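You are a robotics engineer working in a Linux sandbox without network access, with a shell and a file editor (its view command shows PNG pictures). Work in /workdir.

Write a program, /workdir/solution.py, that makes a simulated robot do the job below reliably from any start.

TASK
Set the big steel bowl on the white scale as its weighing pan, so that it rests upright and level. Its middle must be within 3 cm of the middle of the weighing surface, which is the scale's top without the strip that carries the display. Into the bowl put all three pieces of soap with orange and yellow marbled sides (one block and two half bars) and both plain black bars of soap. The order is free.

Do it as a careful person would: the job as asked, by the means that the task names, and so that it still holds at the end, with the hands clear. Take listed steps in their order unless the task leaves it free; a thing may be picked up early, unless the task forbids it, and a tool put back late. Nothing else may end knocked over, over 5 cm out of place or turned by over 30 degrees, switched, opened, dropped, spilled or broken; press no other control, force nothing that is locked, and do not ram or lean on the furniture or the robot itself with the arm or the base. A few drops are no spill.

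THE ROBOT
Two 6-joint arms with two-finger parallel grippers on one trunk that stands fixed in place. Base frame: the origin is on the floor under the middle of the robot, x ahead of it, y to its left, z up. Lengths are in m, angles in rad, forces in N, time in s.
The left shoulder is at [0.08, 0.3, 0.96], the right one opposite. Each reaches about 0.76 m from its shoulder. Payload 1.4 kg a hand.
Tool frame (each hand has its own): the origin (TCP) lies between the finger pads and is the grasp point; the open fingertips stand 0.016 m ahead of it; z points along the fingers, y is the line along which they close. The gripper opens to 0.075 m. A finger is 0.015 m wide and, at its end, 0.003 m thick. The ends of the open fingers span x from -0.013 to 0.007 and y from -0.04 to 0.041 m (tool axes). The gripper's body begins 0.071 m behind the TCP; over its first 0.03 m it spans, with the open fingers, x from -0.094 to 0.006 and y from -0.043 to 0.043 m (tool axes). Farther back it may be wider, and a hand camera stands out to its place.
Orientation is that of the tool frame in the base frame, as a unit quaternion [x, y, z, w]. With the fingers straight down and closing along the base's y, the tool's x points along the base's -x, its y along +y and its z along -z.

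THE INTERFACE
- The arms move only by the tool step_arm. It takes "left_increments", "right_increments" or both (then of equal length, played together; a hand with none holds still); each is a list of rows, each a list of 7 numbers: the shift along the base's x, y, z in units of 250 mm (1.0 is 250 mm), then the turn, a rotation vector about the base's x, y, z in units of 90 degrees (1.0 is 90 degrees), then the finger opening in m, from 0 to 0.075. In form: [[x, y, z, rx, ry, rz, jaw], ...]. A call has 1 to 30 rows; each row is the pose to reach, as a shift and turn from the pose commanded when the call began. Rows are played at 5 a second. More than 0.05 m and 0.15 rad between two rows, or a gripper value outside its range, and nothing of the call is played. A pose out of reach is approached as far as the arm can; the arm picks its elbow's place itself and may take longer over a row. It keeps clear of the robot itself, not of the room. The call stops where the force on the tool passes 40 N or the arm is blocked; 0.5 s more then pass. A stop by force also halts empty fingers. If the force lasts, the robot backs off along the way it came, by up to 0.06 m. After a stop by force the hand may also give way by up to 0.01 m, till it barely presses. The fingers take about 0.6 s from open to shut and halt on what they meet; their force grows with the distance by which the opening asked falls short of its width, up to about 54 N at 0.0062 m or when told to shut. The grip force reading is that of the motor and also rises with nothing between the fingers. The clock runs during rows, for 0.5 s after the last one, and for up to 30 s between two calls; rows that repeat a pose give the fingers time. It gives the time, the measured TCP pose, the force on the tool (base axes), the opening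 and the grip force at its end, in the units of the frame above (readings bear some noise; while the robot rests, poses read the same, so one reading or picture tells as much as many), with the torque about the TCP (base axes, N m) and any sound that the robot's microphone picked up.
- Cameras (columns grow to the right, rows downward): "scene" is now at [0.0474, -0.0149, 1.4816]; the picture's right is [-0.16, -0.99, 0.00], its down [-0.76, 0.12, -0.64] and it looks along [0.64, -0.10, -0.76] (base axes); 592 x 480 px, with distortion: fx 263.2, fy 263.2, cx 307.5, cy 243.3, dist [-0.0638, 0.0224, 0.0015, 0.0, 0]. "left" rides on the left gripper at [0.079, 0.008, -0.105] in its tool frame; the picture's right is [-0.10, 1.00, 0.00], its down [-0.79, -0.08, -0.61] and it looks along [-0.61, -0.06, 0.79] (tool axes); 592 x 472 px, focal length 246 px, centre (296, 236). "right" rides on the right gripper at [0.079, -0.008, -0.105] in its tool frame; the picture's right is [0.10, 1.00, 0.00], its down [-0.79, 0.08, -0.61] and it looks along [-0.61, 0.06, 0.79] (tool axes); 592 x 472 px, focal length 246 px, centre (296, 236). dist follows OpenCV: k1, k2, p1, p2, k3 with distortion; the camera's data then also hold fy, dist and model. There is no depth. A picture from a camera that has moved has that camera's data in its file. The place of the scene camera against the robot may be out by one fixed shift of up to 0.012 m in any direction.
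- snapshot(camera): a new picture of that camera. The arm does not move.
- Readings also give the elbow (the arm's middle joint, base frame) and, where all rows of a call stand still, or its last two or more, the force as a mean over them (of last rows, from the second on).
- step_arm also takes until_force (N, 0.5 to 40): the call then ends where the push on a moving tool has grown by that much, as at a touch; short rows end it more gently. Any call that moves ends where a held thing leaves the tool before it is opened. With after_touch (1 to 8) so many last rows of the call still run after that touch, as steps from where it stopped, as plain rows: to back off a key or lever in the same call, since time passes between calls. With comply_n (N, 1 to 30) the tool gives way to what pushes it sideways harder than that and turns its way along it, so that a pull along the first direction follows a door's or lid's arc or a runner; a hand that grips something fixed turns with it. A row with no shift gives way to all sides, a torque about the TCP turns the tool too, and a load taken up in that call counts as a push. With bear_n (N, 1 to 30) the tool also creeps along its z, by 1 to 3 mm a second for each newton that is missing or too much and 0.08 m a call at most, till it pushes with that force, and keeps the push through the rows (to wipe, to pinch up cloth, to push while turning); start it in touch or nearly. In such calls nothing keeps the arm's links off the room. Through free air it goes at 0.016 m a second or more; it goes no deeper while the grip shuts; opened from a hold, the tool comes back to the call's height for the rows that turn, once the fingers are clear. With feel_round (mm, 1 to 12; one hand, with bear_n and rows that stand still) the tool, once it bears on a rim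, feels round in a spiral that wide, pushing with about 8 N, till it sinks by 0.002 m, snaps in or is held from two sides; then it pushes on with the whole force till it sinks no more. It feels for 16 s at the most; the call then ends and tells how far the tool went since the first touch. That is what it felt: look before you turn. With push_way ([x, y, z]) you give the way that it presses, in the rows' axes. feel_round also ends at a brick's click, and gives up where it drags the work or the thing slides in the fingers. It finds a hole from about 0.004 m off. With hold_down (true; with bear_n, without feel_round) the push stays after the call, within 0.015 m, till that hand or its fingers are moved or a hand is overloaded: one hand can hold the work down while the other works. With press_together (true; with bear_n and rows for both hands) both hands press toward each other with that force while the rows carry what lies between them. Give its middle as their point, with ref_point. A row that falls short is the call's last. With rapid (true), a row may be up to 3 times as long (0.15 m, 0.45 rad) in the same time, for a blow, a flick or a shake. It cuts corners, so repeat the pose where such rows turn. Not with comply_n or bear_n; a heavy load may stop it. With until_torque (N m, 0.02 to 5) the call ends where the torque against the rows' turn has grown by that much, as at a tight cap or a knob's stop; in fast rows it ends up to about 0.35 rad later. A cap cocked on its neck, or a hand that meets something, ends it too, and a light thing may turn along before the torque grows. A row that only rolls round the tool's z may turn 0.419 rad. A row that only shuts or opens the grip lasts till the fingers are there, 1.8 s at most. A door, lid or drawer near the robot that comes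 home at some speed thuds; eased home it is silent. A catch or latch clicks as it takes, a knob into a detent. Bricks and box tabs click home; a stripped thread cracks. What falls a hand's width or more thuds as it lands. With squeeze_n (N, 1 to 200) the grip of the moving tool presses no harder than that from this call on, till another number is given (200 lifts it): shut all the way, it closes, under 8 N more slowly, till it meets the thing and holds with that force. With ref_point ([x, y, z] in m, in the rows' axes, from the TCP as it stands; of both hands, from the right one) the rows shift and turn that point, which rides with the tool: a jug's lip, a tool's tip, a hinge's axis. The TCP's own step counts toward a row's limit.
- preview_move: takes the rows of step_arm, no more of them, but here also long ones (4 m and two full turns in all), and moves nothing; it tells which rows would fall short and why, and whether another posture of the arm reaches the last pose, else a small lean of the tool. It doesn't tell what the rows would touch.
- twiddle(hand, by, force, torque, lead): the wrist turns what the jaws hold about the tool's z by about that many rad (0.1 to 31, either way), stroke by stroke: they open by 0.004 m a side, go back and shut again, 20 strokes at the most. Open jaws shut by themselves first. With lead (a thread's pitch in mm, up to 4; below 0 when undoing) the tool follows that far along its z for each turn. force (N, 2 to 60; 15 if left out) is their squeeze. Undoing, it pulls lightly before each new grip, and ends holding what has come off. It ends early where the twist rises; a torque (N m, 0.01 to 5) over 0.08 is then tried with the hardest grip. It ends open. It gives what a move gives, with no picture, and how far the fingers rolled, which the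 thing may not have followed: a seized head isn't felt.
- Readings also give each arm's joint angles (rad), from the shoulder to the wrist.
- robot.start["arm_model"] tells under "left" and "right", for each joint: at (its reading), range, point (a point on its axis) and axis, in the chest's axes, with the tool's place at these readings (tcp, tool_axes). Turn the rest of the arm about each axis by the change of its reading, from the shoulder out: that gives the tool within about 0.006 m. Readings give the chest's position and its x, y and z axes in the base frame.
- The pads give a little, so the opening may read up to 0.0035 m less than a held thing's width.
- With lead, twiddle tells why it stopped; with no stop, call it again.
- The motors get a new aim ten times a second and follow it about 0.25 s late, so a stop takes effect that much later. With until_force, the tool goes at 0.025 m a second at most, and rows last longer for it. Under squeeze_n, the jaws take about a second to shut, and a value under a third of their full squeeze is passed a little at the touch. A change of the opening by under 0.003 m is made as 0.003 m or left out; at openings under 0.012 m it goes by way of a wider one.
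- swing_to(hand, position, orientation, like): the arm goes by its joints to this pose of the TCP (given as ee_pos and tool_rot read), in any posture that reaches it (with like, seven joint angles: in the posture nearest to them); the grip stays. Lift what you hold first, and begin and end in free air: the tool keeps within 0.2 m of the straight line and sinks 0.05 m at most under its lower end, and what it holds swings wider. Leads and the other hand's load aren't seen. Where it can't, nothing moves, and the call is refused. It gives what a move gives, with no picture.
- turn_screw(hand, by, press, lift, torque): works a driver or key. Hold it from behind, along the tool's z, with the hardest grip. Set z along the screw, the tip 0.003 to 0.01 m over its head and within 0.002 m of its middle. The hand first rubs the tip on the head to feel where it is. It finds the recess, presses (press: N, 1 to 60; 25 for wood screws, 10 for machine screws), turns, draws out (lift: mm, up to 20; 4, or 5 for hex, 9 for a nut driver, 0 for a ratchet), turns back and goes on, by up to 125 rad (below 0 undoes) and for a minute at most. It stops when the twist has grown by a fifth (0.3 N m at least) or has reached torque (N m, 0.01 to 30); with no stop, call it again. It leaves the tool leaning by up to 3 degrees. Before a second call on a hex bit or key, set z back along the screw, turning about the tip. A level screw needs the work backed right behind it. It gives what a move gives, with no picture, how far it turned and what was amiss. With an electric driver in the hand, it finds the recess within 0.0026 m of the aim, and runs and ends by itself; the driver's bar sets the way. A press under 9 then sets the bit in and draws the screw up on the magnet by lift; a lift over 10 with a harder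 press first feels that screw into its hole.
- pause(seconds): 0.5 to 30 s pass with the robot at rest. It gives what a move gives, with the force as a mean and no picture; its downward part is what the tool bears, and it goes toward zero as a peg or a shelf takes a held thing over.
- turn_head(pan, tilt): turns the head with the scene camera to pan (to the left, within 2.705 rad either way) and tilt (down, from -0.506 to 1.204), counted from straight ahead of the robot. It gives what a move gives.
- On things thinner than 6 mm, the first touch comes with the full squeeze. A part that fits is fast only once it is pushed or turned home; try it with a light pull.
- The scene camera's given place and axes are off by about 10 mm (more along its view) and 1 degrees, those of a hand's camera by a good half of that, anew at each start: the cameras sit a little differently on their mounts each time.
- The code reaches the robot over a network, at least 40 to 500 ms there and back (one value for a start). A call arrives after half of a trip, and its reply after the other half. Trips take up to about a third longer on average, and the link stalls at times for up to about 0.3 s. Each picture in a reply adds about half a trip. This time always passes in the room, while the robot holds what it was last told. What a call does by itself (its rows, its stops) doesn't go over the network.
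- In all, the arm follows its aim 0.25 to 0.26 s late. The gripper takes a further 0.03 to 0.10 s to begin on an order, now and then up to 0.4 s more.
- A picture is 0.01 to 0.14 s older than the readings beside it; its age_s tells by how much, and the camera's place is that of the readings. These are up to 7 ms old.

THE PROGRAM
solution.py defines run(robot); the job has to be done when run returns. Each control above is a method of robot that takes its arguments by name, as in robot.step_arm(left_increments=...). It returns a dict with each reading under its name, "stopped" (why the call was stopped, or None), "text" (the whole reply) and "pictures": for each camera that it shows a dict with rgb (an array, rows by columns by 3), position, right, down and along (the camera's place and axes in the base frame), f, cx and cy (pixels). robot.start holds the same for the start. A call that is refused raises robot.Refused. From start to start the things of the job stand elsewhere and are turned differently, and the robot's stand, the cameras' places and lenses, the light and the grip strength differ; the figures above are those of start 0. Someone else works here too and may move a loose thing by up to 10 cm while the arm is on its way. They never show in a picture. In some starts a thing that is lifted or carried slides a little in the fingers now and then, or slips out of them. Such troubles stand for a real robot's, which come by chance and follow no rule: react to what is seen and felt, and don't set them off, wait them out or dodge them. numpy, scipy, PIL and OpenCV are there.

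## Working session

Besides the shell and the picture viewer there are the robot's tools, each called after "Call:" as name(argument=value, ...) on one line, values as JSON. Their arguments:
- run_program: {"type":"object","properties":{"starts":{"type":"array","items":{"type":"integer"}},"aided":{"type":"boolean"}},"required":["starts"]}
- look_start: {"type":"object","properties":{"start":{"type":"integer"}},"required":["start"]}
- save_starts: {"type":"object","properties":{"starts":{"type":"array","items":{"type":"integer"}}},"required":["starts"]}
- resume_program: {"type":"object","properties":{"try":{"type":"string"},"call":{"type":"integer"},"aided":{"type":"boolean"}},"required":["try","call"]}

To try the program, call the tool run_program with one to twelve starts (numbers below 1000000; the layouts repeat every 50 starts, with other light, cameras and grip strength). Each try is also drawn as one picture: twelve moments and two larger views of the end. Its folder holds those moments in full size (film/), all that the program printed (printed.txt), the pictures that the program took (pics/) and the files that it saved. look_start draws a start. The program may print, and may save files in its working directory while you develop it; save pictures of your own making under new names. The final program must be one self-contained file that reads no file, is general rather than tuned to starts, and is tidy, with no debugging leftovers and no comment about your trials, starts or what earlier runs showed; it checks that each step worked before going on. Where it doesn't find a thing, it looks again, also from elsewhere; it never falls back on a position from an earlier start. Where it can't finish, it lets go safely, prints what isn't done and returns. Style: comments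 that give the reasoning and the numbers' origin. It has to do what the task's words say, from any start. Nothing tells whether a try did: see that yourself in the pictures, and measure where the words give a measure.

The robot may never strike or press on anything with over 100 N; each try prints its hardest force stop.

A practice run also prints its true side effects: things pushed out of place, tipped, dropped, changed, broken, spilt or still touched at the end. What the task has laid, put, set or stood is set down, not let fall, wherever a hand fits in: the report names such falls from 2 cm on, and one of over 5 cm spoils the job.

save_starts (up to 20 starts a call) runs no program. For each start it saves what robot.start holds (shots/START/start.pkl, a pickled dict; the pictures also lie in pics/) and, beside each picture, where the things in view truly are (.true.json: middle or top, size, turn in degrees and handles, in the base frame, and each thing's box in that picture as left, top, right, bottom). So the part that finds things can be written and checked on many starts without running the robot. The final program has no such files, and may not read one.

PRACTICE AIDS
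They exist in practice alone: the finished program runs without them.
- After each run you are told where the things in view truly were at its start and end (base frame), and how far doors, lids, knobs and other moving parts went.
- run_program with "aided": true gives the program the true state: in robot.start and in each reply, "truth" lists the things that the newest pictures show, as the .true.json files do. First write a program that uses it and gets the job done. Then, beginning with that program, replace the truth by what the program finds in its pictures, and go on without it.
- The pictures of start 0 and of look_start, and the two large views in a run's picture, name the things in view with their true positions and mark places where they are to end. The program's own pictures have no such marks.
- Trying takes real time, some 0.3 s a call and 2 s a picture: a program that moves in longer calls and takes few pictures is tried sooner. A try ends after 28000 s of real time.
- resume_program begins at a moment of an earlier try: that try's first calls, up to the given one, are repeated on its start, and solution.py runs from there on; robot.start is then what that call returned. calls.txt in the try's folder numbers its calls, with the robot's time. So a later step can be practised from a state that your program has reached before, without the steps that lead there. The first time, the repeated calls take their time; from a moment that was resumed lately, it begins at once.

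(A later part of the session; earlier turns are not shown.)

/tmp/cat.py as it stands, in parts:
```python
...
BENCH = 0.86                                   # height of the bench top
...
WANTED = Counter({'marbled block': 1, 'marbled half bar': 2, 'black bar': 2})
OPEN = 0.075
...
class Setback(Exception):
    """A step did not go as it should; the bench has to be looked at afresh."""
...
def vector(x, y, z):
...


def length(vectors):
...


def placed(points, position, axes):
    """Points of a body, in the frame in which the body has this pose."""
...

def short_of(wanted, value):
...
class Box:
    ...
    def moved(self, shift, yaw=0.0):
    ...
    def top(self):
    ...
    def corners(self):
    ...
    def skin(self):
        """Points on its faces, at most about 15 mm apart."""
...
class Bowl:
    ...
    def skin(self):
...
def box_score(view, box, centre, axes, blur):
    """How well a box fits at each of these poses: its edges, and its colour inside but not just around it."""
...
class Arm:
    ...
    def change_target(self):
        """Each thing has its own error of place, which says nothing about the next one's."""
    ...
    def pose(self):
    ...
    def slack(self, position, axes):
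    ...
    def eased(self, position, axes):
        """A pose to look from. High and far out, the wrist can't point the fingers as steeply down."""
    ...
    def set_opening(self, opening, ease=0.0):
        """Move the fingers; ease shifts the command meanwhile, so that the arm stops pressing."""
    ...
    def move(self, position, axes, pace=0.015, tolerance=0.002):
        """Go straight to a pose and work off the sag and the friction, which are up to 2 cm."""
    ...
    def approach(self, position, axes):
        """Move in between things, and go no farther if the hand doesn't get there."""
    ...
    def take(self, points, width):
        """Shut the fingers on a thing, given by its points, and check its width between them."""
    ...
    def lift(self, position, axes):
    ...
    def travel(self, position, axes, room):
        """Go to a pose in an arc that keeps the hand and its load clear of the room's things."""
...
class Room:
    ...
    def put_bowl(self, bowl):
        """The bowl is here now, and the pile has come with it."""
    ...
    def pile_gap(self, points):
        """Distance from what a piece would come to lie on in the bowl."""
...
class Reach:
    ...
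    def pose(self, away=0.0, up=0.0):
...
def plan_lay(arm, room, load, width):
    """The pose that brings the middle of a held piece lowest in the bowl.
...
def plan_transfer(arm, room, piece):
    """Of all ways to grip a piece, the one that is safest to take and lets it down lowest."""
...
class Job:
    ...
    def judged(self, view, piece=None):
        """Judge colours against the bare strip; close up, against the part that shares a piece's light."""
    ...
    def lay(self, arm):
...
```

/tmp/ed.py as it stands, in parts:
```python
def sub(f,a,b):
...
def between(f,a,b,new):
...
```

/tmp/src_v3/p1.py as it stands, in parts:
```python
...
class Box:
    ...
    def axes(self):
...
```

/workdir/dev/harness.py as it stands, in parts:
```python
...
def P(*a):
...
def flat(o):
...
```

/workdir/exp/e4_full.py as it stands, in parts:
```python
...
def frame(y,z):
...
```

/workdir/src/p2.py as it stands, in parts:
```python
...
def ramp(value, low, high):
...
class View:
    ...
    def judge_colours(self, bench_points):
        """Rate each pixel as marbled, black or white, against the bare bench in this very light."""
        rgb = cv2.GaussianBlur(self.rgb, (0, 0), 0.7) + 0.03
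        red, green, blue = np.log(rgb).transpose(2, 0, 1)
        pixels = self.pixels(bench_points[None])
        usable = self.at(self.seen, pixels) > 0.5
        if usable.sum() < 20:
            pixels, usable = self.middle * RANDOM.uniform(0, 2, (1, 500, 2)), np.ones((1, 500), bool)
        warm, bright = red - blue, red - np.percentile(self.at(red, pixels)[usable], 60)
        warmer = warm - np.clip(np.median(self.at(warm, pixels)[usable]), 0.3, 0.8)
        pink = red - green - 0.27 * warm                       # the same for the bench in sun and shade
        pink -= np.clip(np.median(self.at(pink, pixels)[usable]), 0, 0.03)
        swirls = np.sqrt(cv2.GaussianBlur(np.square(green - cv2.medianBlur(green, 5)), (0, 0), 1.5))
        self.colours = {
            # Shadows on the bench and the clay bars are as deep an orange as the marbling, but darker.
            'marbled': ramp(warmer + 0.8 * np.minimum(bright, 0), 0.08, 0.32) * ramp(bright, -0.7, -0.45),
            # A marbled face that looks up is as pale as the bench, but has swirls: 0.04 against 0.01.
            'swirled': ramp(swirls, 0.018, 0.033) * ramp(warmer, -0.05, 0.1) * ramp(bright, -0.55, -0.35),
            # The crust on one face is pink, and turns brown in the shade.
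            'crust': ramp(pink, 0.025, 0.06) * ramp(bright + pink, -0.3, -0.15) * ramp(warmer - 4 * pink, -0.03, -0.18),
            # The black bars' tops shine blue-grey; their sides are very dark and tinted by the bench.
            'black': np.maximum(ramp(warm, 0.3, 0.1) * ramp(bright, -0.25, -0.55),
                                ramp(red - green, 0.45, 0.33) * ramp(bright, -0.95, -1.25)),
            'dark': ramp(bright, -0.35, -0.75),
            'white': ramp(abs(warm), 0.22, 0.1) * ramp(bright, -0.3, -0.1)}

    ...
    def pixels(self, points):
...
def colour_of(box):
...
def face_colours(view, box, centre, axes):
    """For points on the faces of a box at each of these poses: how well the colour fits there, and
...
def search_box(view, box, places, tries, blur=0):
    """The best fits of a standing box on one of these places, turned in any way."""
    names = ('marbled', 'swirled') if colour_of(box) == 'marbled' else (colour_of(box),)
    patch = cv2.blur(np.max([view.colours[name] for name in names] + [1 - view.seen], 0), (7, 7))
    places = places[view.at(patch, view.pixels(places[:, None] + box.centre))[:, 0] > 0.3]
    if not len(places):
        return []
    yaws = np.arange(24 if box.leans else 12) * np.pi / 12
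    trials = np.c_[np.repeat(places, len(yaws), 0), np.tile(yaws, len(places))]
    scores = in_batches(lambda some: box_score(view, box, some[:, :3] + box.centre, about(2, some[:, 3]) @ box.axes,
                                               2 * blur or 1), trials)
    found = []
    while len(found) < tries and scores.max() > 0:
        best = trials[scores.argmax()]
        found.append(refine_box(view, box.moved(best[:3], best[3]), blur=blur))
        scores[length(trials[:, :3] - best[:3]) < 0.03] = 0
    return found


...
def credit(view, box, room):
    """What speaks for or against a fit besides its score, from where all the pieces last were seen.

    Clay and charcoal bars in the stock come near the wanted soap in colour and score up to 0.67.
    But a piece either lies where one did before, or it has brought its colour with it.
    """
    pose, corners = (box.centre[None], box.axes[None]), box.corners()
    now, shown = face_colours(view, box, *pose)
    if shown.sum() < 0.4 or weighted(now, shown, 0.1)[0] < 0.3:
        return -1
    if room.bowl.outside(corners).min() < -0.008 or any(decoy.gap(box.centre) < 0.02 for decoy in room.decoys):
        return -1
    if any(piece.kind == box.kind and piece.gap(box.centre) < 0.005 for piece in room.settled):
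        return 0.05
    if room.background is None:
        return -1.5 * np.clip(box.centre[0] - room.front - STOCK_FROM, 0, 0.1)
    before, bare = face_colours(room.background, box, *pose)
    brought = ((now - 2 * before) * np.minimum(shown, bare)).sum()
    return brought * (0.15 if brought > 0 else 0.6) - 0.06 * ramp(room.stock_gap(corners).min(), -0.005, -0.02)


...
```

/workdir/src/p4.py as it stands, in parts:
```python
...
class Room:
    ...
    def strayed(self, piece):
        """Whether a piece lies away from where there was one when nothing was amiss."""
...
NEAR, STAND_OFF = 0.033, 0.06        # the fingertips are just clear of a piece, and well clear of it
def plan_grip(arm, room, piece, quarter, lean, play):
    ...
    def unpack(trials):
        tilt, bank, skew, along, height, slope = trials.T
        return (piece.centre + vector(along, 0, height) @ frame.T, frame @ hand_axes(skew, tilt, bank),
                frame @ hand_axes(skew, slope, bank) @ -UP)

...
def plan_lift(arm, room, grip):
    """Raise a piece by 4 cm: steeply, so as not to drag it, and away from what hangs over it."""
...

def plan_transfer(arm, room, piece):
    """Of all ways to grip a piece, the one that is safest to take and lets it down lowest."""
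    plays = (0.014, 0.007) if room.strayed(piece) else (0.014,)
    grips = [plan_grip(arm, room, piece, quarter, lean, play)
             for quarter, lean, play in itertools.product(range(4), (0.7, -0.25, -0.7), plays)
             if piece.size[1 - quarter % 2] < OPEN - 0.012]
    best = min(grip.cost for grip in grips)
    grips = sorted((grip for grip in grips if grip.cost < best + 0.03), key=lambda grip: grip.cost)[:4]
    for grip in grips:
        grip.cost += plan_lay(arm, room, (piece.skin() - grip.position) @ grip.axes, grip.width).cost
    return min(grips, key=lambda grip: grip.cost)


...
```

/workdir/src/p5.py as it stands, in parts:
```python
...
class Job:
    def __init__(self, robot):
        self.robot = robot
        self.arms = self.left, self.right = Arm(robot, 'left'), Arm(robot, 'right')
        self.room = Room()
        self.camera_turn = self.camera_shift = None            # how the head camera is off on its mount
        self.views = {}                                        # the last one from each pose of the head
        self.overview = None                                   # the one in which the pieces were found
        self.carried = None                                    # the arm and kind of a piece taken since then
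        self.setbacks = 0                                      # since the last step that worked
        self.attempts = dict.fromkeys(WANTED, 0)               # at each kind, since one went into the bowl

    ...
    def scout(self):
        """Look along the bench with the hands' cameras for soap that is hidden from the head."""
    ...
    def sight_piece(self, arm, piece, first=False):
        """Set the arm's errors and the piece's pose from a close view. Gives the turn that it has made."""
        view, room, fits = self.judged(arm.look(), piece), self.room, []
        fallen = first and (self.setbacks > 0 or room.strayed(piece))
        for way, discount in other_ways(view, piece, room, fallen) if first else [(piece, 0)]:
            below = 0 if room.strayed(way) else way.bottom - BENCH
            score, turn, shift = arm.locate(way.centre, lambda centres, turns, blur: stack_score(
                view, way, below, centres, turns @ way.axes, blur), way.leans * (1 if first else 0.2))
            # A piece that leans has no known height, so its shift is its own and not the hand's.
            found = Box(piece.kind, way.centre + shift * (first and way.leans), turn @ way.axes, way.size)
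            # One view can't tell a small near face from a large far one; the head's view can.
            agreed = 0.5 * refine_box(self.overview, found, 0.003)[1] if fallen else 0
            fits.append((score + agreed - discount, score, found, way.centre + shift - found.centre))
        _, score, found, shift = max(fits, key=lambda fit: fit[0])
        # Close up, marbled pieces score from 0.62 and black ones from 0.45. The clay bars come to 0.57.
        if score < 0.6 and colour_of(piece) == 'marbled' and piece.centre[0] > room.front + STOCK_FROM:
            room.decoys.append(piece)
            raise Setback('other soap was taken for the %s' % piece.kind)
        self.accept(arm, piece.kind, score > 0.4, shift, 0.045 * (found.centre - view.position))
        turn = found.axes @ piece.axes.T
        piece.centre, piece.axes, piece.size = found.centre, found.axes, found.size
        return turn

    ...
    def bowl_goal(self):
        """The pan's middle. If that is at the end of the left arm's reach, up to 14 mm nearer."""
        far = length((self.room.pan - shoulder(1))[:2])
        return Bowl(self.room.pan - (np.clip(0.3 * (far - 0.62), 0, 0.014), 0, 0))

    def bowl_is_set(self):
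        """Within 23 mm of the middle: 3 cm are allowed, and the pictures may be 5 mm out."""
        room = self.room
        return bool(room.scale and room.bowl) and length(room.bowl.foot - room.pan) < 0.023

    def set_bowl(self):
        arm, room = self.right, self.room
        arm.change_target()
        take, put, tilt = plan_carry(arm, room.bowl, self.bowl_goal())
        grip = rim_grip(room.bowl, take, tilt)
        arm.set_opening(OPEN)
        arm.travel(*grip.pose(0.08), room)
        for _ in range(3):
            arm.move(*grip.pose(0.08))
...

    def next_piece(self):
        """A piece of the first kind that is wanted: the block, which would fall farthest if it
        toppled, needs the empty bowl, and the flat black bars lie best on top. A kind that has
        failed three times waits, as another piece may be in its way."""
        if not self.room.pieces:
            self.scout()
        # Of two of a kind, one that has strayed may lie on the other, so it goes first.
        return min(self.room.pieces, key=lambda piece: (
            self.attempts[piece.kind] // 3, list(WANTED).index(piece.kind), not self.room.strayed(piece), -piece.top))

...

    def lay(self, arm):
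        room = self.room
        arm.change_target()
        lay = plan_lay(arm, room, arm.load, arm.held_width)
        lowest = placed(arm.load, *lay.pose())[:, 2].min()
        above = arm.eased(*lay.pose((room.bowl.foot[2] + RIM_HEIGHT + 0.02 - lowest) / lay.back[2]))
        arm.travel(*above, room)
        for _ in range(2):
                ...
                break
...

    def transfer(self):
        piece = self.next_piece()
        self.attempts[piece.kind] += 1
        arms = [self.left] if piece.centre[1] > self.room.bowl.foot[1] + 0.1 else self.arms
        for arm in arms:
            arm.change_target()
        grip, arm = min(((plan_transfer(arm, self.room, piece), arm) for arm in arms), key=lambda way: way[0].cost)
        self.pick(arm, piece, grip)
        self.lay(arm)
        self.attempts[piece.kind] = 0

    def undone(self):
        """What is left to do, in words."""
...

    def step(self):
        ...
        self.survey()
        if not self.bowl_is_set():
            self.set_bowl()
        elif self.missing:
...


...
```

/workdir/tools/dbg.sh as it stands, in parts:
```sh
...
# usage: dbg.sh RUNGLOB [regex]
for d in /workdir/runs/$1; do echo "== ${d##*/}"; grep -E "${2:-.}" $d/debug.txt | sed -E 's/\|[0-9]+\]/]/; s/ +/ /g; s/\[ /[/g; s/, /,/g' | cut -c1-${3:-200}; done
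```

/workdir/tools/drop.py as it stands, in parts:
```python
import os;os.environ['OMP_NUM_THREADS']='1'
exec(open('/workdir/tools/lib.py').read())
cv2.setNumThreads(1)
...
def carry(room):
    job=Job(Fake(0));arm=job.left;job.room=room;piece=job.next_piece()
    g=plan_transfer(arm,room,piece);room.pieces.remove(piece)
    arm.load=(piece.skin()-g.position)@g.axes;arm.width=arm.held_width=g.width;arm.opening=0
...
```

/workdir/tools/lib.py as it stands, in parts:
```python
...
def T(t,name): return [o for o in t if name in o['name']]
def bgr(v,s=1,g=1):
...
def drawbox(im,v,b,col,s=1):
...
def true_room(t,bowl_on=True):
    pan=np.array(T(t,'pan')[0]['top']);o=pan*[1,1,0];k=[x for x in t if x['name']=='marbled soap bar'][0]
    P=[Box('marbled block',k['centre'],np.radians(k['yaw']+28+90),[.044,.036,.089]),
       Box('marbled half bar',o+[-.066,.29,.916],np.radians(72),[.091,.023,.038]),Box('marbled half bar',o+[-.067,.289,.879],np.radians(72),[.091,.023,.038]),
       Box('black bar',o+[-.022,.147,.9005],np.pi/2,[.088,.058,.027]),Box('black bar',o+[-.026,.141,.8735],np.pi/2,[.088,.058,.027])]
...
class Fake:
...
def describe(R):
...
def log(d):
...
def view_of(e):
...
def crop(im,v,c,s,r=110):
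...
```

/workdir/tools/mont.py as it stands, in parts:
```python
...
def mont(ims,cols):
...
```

View /workdir/view/a.png

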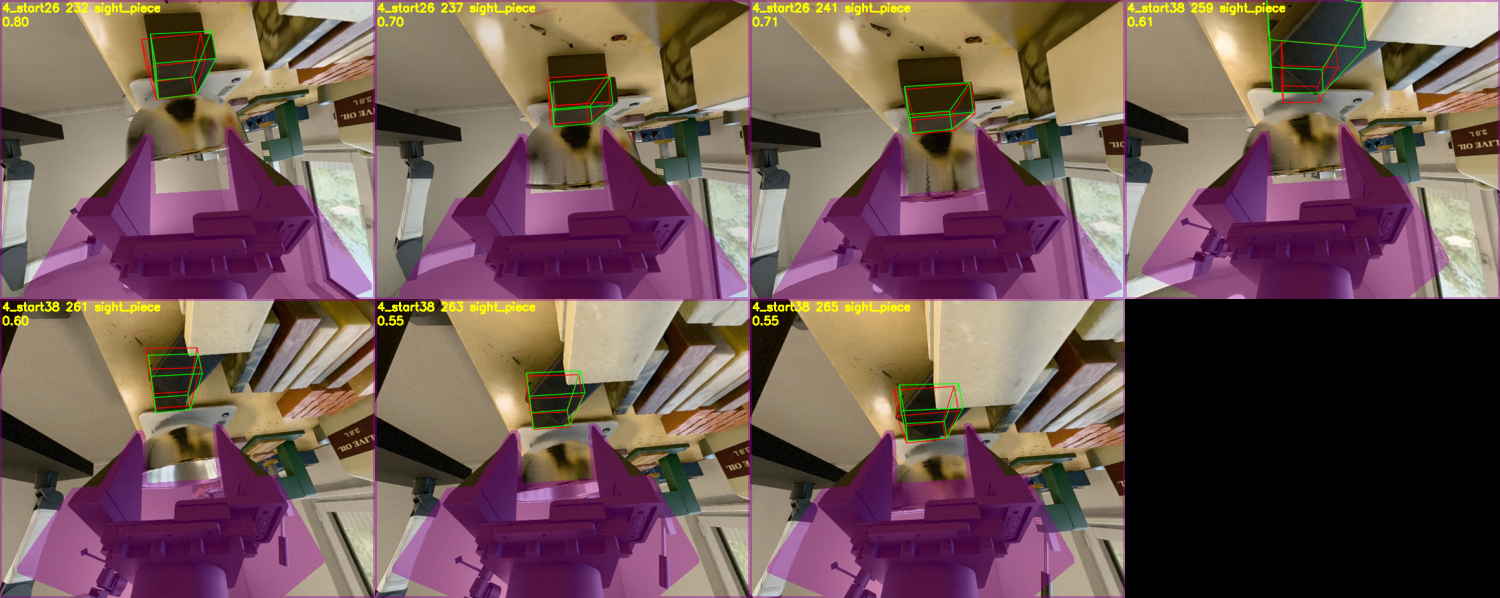

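```bash
cd /workdir; cat > /tmp/c8.py <<'E'
import os;os.environ['OMP_NUM_THREADS']='1'
exec(open('/workdir/tools/lib.py').read())
from multiprocessing import Pool
L=log('/workdir/runs/024_start37')
def work(a):
    call,dy,aside=a
    room=copy.deepcopy([e for e in L if e['what']=='survey' and e['call']==call][0]['room'])
    job=Job(Fake(0));arm=job.left;arm.errors[6:8]=np.array([-.016,.01])-dy
    piece=min(room.pieces,key=lambda p:p.centre[1]);room.put_bowl(Bowl(room.bowl.foot-(0,aside,0)))
    g=plan_transfer(arm,room,piece);room.pieces.remove(piece)
    load=(piece.skin()-g.position)@g.axes;lay=plan_lay(arm,room,load,g.width);P=placed(load,*lay.pose())
    return call,dy,aside,'grip %.3f lay %.3f z %.0f touch %.0f r %.0f'%(g.cost-lay.cost,lay.cost,1e3*(P[:,2].mean()-room.bowl.foot[2]),1e3*room.pile_gap(P).min(),1e3*length((P.mean(0)-room.bowl.foot)[:2])),describe(g.axes),(1e3*(g.position-piece.centre)).round()
with Pool(2) as P:
    for r in P.map(work,[(c,dy,a) for c in(653,792) for dy in((0,-.05),(-.05,0)) for a in(0,.03,.05) if c==792 or a]):print(*r)
E
sed -i 's/for c in(653,792)/for c in(623,792)/' /tmp/c8.py; time python /tmp/c8.py
```

```text
623 (0, -0.05) 0.03 grip 0.328 lay 0.097 z 95 touch -0 r 40 tilt 63 [-74.   0.   5.]
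623 (0, -0.05) 0.05 grip 0.285 lay 0.088 z 84 touch 0 r 26 tilt 67 [-55.  -1.   5.]
623 (-0.05, 0) 0.03 grip 0.387 lay 0.081 z 78 touch 0 r 33 tilt 65 [-66.   3.  -2.]
623 (-0.05, 0) 0.05 grip 0.280 lay 0.083 z 81 touch 0 r 27 tilt 66 [-59.   0.   4.]
792 (0, -0.05) 0 grip 0.385 lay 0.119 z 113 touch 0 r 46 tilt 40 [-87. -13.   7.]
792 (0, -0.05) 0.03 grip 0.274 lay 0.116 z 111 touch 0 r 26 tilt 52 [-29.  -4.   4.]
792 (0, -0.05) 0.05 grip 0.098 lay 0.115 z 112 touch 1 r 41 tilt 50 [-27.  -4.   5.]
792 (-0.05, 0) 0 grip 0.384 lay 0.133 z 113 touch 2 r 53 tilt 41 [-83. -12.   2.]
792 (-0.05, 0) 0.03 grip 0.262 lay 0.113 z 109 touch 0 r 16 tilt 53 [-30.  -5.   4.]
792 (-0.05, 0) 0.05 grip 0.101 lay 0.102 z 100 touch 0 r 44 tilt 49 [-27.  -4.   6.]
real	0m18.036s
user	0m28.883s
sys	0m0.404s
```

```bash
cd /workdir; cat > /tmp/e2.py <<'E'
exec(open('/tmp/ed.py').read())
between('src/p5.py',"    def next_piece(self):","    def lay(self, arm):",'''    def choose(self):
        """The next piece, with the arm and the grip for it.

        The kinds go in order: the block, which would fall farthest if it toppled, needs the empty
        bowl, and the flat black bars lie best on top. But a kind that has failed three times waits,
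        as does a piece that can't be gripped freely: taking the others may clear the way. So too a
        leaning piece may come to lie flat. One that has strayed and is level may lie on its like.
        """
        room, ways = self.room, []
        for piece in sorted(room.pieces, key=lambda piece: (
                self.attempts[piece.kind] // 3, list(WANTED).index(piece.kind), piece.leans, not room.strayed(piece), -piece.top)):
            for arm in [self.left] if piece.centre[1] > room.bowl.foot[1] + 0.1 else self.arms:
                arm.change_target()
                ways.append((piece, arm, plan_transfer(arm, room, piece)))
            if min(grip.cost for _, _, grip in ways) < CRAMPED:
                break
        return min(ways, key=lambda way: way[2].cost)

    def check_overhang(self, piece, grip):
        """Have the bowl set aside for a piece that has fallen under its rim; 5 cm leave it firmly on the scale."""
        place = piece.centre - self.room.bowl.foot
        if grip.cost > CRAMPED and length(place) < 0.17 and place[1] > 0 and not self.aside:
            self.aside = 0.05
            raise Setback('the bowl hangs over the %s' % piece.kind)

    def pick(self, arm, piece, grip):
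        room = self.room
        self.check_overhang(piece, grip)
        arm.set_opening(OPEN)
        # The first look is from higher up, as the arm may come to rest 2 cm off.
        arm.travel(*arm.eased(*grip.pose(STAND_OFF, 0.025)), room)
        seen, turn = copy.copy(piece), self.sight_piece(arm, piece, first=True)
        grip.turn(piece.centre, turn)
        if (length(piece.corners() - seen.corners()).max() > 0.004
                or min(arm.slack(*grip.pose(away)) for away in (0, STAND_OFF)) < 0.004):
            grip = plan_transfer(arm, room, piece)
            self.check_overhang(piece, grip)
            arm.travel(*arm.eased(*grip.pose(STAND_OFF, 0.025)), room)
            grip.turn(piece.centre, self.sight_piece(arm, piece))
        arm.move(*grip.pose(STAND_OFF), tolerance=0.004)
        grip.turn(piece.centre, self.sight_piece(arm, piece))
        arm.opening = grip.opening
        for _ in range(3):
            arm.approach(*grip.pose(NEAR))
            grip.turn(piece.centre, self.sight_piece(arm, piece))
            if abs((grip.pose(NEAR)[0] - arm.pose[0]) @ grip.axes[:, 1]) < 0.004:
                break
        arm.approach(*grip.pose(NEAR / 2))
        arm.approach(*grip.pose())
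        arm.take(piece.skin(), grip.width)
        room.pieces.remove(piece)
        self.carried = arm, piece.kind
        arm.lift(*plan_lift(arm, room, grip))

''')
between('src/p5.py',"    def transfer(self):","    def undone(self):",'''    def transfer(self):
        if not self.room.pieces:
            self.scout()
        piece, arm, grip = self.choose()
        self.attempts[piece.kind] += 1
        self.pick(arm, piece, grip)
        self.lay(arm)
        self.attempts[piece.kind] = self.aside = 0

''')
sub('src/p5.py',"        self.setbacks = 0                                      # since","        self.aside = 0                                         # how far the bowl is to stand out of a piece's way\n        self.setbacks = 0                                      # since")
sub('src/p5.py',"0, 0.014), 0, 0))","0, 0.014), self.aside, 0))")
between('src/p5.py',"    def bowl_is_set(self):","    def set_bowl(",'''    def bowl_is_set(self, aside=0):
        """Within 23 mm of its place: 3 cm are allowed, and the pictures may be 5 mm out."""
        room = self.room
        return bool(room.scale and room.bowl) and length(room.bowl.foot - room.pan + (0, aside, 0)) < 0.023

''')
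sub('src/p5.py',"        if not self.bowl_is_set():\n","        if not self.bowl_is_set(self.aside):\n")
sub('src/p5.py',"""            fits.append((score + agreed - discount, score,""","""            sunk = 10 * short_of(BENCH - 0.006, found.bottom)
            fits.append((score + agreed - discount - sunk, score,""")
sub('src/p4.py',"def plan_transfer(",'''CRAMPED = 0.2            # a free grip and lay cost 0.04 to 0.14; each mm of overlap adds about 0.01


def plan_transfer(''')
sub('src/p4.py',"        return (piece.centre + vector(along, 0, height) @ frame.T,","        along = np.clip(along, 0.011 - run / 2, run / 2 - 0.011)\n        return (piece.centre + vector(along, 0, height) @ frame.T,")
sub('src/p2.py',"""    before, bare = face_colours(room.background""","""    if min(length(box.centre - place) for place in [room.bowl.foot] + [piece.centre for piece in room.settled]) > 0.25:
        return -1                                              # farther than it could tumble or be moved
    before, bare = face_colours(room.background""")
sub('tools/drop.py',"piece=job.next_piece()\n    g=plan_transfer(arm,room,piece);","piece,_,g=job.choose();")
E
python /tmp/e2.py; ./mk.sh; cat /tmp/b7.py; python /tmp/b7.py 024_start37:76,81,151,157
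```

```text
1733 solution.py
exec(open('/workdir/tools/lib.py').read())
job=Job(Fake(0));ims=[]
for a in sys.argv[1:]:
    run,calls=a.split(':');L=log('/workdir/runs/'+run)
    for c in calls.split(','):
        e=[e for e in L if e['call']==int(c) and e['what']=='sight_piece'][0];r=job.room=e['room'];p=e['piece'];v=job.judged(view_of(e),p)
        im=bgr(v,1);m=(np.dstack([v.colours['swirled'],v.colours['marbled'],v.colours['crust']])*255).astype(np.uint8).copy()
        pv,sc,tu,sh,(ax,size)=max(e['fits'],key=lambda f:f[1]);drawpose(m,v,pv+sh,ax,size,(255,255,255))
        ims+=[crop(im,v,p.centre,1,120),crop(m,v,p.centre,1,120)]
cv2.imwrite('/workdir/view/a.png',mont(ims,6))
```

View /workdir/view/a.png

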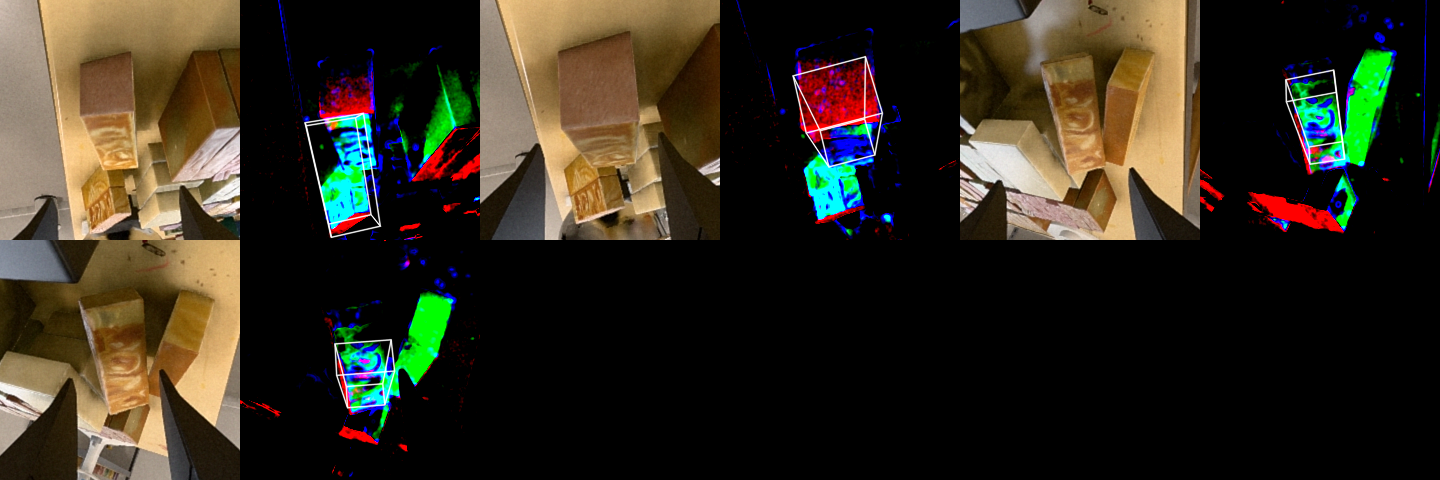

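```bash
cd /workdir; cat > tools/handstrays.py <<'E'
import os;os.environ['OMP_NUM_THREADS']='1'
exec(open('/workdir/tools/lib.py').read())
cv2.setNumThreads(1)
from multiprocessing import Pool
NAME={'marbled block':'marbled soap bar','marbled half bar':'marbled soap half bar','black bar':'tar soap bar'}
class FA(Arm):
    def __init__(s,v,pose):s._p=pose;s.v=v;s.load=[]
    pose=property(lambda s:s._p);doubt=property(lambda s:np.r_[.008,.008,.006,0,0,0])
    def look(s):return s.v
def cases():
    out=[]
    for d in sorted(glob.glob('/workdir/runs/02[1-9]*')+glob.glob('/workdir/runs/03*')):
        if 'SETBACK' not in open(d+'/debug.txt').read():continue
        L=log(d)
        if not L[0]['truth']:continue
        h=(L[0]['room'].pan-T(L[0]['truth'],'pan')[0]['top'])*(1,1,0);prev=None
        nominal=[e for e in L if e['what']=='sight_piece' and e['arm']=='left' and len(e['fits'])==1 and e['fits'][0][1]>.7 and not e['piece'].leans]
        ref=np.median([e['pose'][0]-e['fits'][0][3]-e['reading'][0] for e in nominal],0)
        for e in L:
            if e['what']=='survey':S=e
            if e['what']=='sight_piece' and prev=='survey' and e['arm']=='left':
                p=e['piece'];t=[o for o in S['truth']+e['truth'] if o['name']==NAME[p.kind]]
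                if t:
                    o=min(t,key=lambda o:length(o['centre']+h-p.centre));first=[x for x in L[0]['truth'] if x['name']==o['name']]
                    if length(o['centre']+h-p.centre)<.05 and min(length(np.subtract(o['centre'],x['centre'])) for x in first)>.008:
                        out.append((e,S,ref,o['centre']+h,o))
            prev=e['what']
    return out
if os.path.exists('/tmp/hs.pkl') and 'NEW' not in os.environ:C=pickle.load(open('/tmp/hs.pkl','rb'))
else:C=cases();pickle.dump(C,open('/tmp/hs.pkl','wb'))
def work(i):
    e,S,ref,c,o=copy.deepcopy(C[i]);job=Job(Fake(0));room=job.room=e['room'];job.setbacks=1
    p=min(room.pieces,key=lambda p:length(p.centre-e['piece'].centre));job.overview=job.judged(view_of(S))
    v=view_of(e);d=ref-(e['pose'][0]-e['reading'][0]);v.position=v.position+d;got={}
    job.accept=lambda arm,name,fits,shift,vague:got.update(shift=shift,fits=fits)
    old=p.centre.copy()
    try:job.sight_piece(FA(v,(e['pose'][0]+d,e['pose'][1])),p,True)
    except Setback:got.update(shift=np.zeros(3),fits='decoy')
    b=p.moved(got['shift']);sc=box_score(v,b,b.centre[None],b.axes[None],0)[0];err=1e3*(b.centre-c)
    im=bgr(v,1,.8);drawbox(im,v,b,(0,255,0));im=crop(im,v,c,1,100).copy();cv2.putText(im,'%d %.2f %.0f'%(i,sc,length(err)),(2,14),0,.5,(0,255,255),2)
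    return length(err),sc,1e3*length(old-c),got['fits'],im
with Pool(2) as P:R=P.map(work,range(len(C)))
print('head',[int(r[2]) for r in R]);print('hand',[int(r[0]) for r in R]);print('score',[int(100*r[1]) for r in R],[(i,r[3]) for i,r in enumerate(R) if r[3]!=True])
print('mean %.1f'%np.mean([min(r[0],25) for r in R]),'>12:',sum(r[0]>12 for r in R),'of',len(R))
cv2.imwrite('/workdir/view/a.png',mont([r[4] for r in R],8))
E
time python tools/handstrays.py
```

```text
head [46, 2, 7, 2, 4, 3, 16, 4, 2, 3, 3, 4, 4, 4, 1, 4, 31, 4, 22, 3, 3, 22, 21, 4, 4, 3, 4, 4, 36, 2, 2, 6]
hand [9, 7, 7, 4, 6, 9, 6, 35, 12, 4, 3, 6, 10, 3, 1, 24, 6, 20, 66, 4, 7, 10, 8, 4, 5, 9, 10, 13, 8, 24, 6, 8]
score [93, 50, 84, 81, 73, 86, 76, 48, 75, 80, 88, 76, 97, 87, 82, 57, 94, 56, 94, 99, 90, 83, 104, 83, 69, 78, 91, 93, 93, 79, 63, 55] []
mean 10.0 >12: 7 of 32
real	0m55.395s
user	1m45.337s
sys	0m0.932s
```

View /workdir/view/a.png

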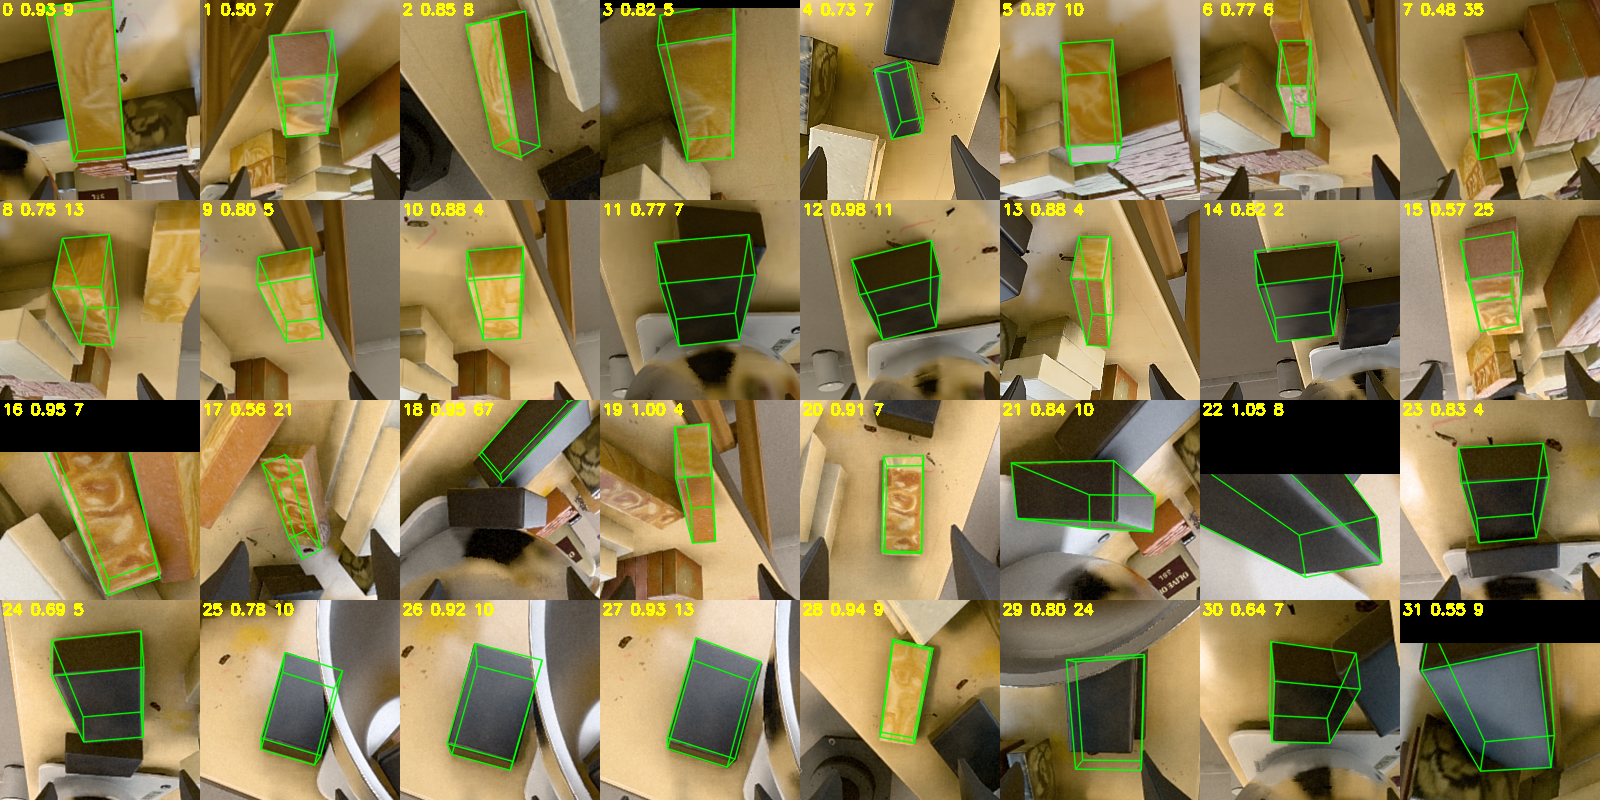

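```bash
cd /workdir; python - <<'E'
exec(open('/tmp/ed.py').read())
sub('src/p2.py',"names = ('marbled', 'swirled') if colour_of(box) == 'marbled'","names = ('marbled', 'swirled') + ('crust',) * bool(blur) if colour_of(box) == 'marbled'")
E
python tools/handstrays.py; cat > /tmp/c9.py <<'E'
exec(open('/workdir/tools/lib.py').read())
C=pickle.load(open('/tmp/hs.pkl','rb'));job=Job(Fake(0))
for i,pts in((1,[(100,45),(100,65),(185,100)]),(7,[(92,42),(92,60),(160,60),(180,40)]),(15,[(88,42),(88,65),(170,90),(185,50)])):
    e,S,ref,c,o=C[i];job.room=e['room'];v=view_of(e);v.position=v.position+ref-(e['pose'][0]-e['reading'][0]);job.judged(v,e['piece'])
    p=v.pixels(c).astype(int)-100;lg=np.log(cv2.GaussianBlur(v.rgb,(0,0),2)+.03);b=lg[p[1]+10,p[0]+70];print(i,'bench',b,'warm %.2f pink %.3f'%(b[0]-b[2],b[0]-b[1]-.27*(b[0]-b[2])))
    for x,y in pts:
        r,g,bl=lg[p[1]+y,p[0]+x];print('   bright %.2f warm %.2f pink %.3f crust %.2f'%(r-b[0],r-bl,r-g-.27*(r-bl),cv2.blur(v.colours['crust'],(5,5))[p[1]+y,p[0]+x]))
E
python /tmp/c9.py
```

```text
head [46, 2, 7, 2, 4, 3, 16, 4, 2, 3, 3, 4, 4, 4, 1, 4, 31, 4, 22, 3, 3, 22, 21, 4, 4, 3, 4, 4, 36, 2, 2, 6]
hand [9, 7, 7, 4, 6, 9, 3, 35, 12, 4, 3, 6, 10, 3, 1, 24, 6, 20, 66, 4, 7, 10, 8, 4, 5, 9, 10, 13, 8, 24, 6, 8]
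score [93, 50, 84, 81, 73, 86, 79, 48, 75, 80, 88, 76, 97, 87, 82, 57, 94, 56, 94, 99, 90, 83, 104, 83, 69, 78, 91, 93, 93, 79, 63, 55] []
mean 9.9 >12: 7 of 32
1 bench [-1.099 -1.522 -3.032] warm 1.93 pink -0.098
   bright 0.39 warm 0.77 pink 0.134 crust 0.85
   bright 0.44 warm 0.74 pink 0.134 crust 1.00
   bright 0.15 warm 2.31 pink -0.022 crust 0.00
7 bench [-0.6   -0.826 -1.441] warm 0.84 pink -0.001
   bright -0.43 warm 1.29 pink 0.079 crust 0.00
   bright -0.34 warm 1.11 pink 0.107 crust 0.02
   bright -0.44 warm 2.23 pink -0.092 crust 0.00
   bright -0.49 warm 2.27 pink -0.030 crust 0.00
15 bench [-0.447 -0.634 -1.08 ] warm 0.63 pink 0.017
   bright -0.27 warm 0.78 pink 0.163 crust 0.63
   bright -0.21 warm 0.71 pink 0.168 crust 0.99
   bright -0.56 warm 1.78 pink -0.109 crust 0.00
   bright -0.52 warm 2.12 pink -0.004 crust 0.00
```

```bash
cd /workdir; python - <<'E'
exec(open('/tmp/ed.py').read())
sub('src/p2.py',"""            'crust': ramp(pink, 0.025, 0.06) * ramp(bright + pink, -0.3, -0.15) * ramp(warmer - 4 * pink, -0.03, -0.18),
""","""            'crust': np.maximum(ramp(pink, 0.025, 0.06) * ramp(bright + pink, -0.3, -0.15) * ramp(warmer - 4 * pink, -0.03, -0.18),
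                                ramp(pink, 0.05, 0.09) * ramp(bright, -0.7, -0.5) * ramp(warm, 1.6, 1.35)),
""")
E
python tools/handstrays.py; cat tools/strays.py
```

```text
head [46, 2, 7, 2, 4, 3, 16, 4, 2, 3, 3, 4, 4, 4, 1, 4, 31, 4, 22, 3, 3, 22, 21, 4, 4, 3, 4, 4, 36, 2, 2, 6]
hand [9, 7, 7, 4, 6, 9, 3, 9, 12, 4, 3, 6, 10, 3, 1, 23, 5, 9, 66, 4, 7, 10, 8, 4, 5, 9, 10, 13, 8, 24, 6, 8]
score [93, 51, 96, 81, 73, 86, 79, 50, 75, 80, 88, 76, 97, 95, 82, 59, 95, 74, 94, 100, 90, 83, 104, 83, 69, 78, 91, 93, 93, 79, 63, 55] []
mean 9.0 >12: 5 of 32
# usage: strays.py RUNGLOB...  : replays the head's search on every survey in which a piece had strayed
exec(open('/workdir/tools/lib.py').read())
from multiprocessing import Pool
import os;NOMINAL=os.environ.get('NOMINAL')
def kind(o): return 'black bar' if 'tar' in o['name'] else 'marbled half bar' if 'half' in o['name'] else 'marbled block'
def cases(d):
    out=[];ref=None;last=None
    for e in log(d):
        if e['what']!='survey' or 'label' in e or not e['truth']:continue
        r=e['room'];t=e['truth'];pan=T(t,'pan')
        if pan:off=(r.pan-pan[0]['top'])*[1,1,0]
        th=[(kind(o),np.array(o['centre'])+off,o) for o in T(t,'marbled')+T(t,'tar soap')]
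        th=[x for x in th if r.bowl.outside(x[1])>0 and x[1][2]>.8]
        if ref is None:home=th
        stray=[x for x in th if min(length(x[1]-h[1]) for h in home if h[0]==x[0])>.012] if all(any(h[0]==x[0] for h in home) for x in th) else []
        miss=WANTED-Counter(p.kind for p in r.pile)
        if not stray and len(th)==sum(miss.values()):
            if NOMINAL and th and (ref is None or len(r.pile) in(0,2,4)):out.append((ref,e,th,stray,miss))
            ref=e
        elif NOMINAL:pass
        elif ref is not None:
            key=[(x[0],tuple(np.round(x[1]*200))) for x in stray]
            if key!=last:out.append((ref,e,th,stray,miss))
            last=key
    return out
def one(d):
    job=Job(Fake(0));res=[]
    for ref,e,th,stray,miss in cases(d):
        v0=None
        if ref:job.room=ref['room'];v0=job.judged(view_of(ref));v0.hide(ref['room'].bowl.skin(),2);v0=v0.without(ref['room'].pieces)
        r=job.room=e['room'];r.background,r.settled,r.decoys=v0,ref['room'].pieces if ref else [],[]
        v=job.judged(view_of(e));v.hide(r.bowl.skin(),2);t=time.time();F=find_pieces(v,r,miss);t=time.time()-t
        err=[min([length(f.centre-x[1]) for f in F if f.kind==x[0]],default=9) for x in th]
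        false=[f for f in F if min([length(f.centre-x[1]) for x in th if f.kind==x[0]],default=9)>.04]
        bad=max(err,default=0)>.015 or false
        txt='%s %d %.0fs '%(d[-11:],e['call'],t)+' '.join('%s%s t%d e%d'%(x[0][-8:-4],np.round((x[1]-r.pan*[1,1,0])*1000).astype(int).tolist(),x[2]['tilt'],min(999,q*1000)) for x,q in zip(th,err) if q>.015 or any(x is s for s in stray))+''.join(' FALSE %s%s'%(f.kind[-8:-4],np.round((f.centre-r.pan*[1,1,0])*1000).astype(int).tolist()) for f in false)
        im=None
        if bad:
            im=bgr(v,4)
            for f in F:drawbox(im,v,f,(255,0,0),4)
            for x in stray:cv2.circle(im,tuple((v.pixels(x[1])*4+2).astype(int).tolist()),4,(0,255,0),-1)
            im=crop(im,v,(stray[0][1] if stray else r.pan+[-.05,.3,0]),4,46).copy();cv2.putText(im,'%s %d'%(d[-11:],e['call']),(3,16),0,.5,(0,255,255),2)
        res.append((txt,im));ERR=[(x[0],q,max([box_score(v,f,f.centre[None],f.axes[None],0)[0] for f in F if f.kind==x[0]],default=0)) for x,q in zip(th,err)];res[-1]+=(ERR,)
    return res
if __name__=='__main__':
    cv2.setNumThreads(1)
    with Pool(2) as p:R=sum(p.map(one,[d for g in sys.argv[1:] for d in sorted(glob.glob('/workdir/runs/'+g))],1),[])
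    for k in WANTED:print(k,'err/score',np.percentile([(1000*min(x[1],1),x[2]) for r in R for x in r[2] if x[0]==k] or [(0,0)],[0,10,50,90,100],axis=0).T.round(2).tolist())
    R=[r[:2] for r in R if not NOMINAL or r[1] is not None]
    for t,im in R:print('BAD' if im is not None else 'ok ',t.replace(', ',','))
    ims=[im for _,im in R if im is not None]
    if ims:cv2.imwrite('/workdir/view/a.png',mont(ims[:12],4))
```

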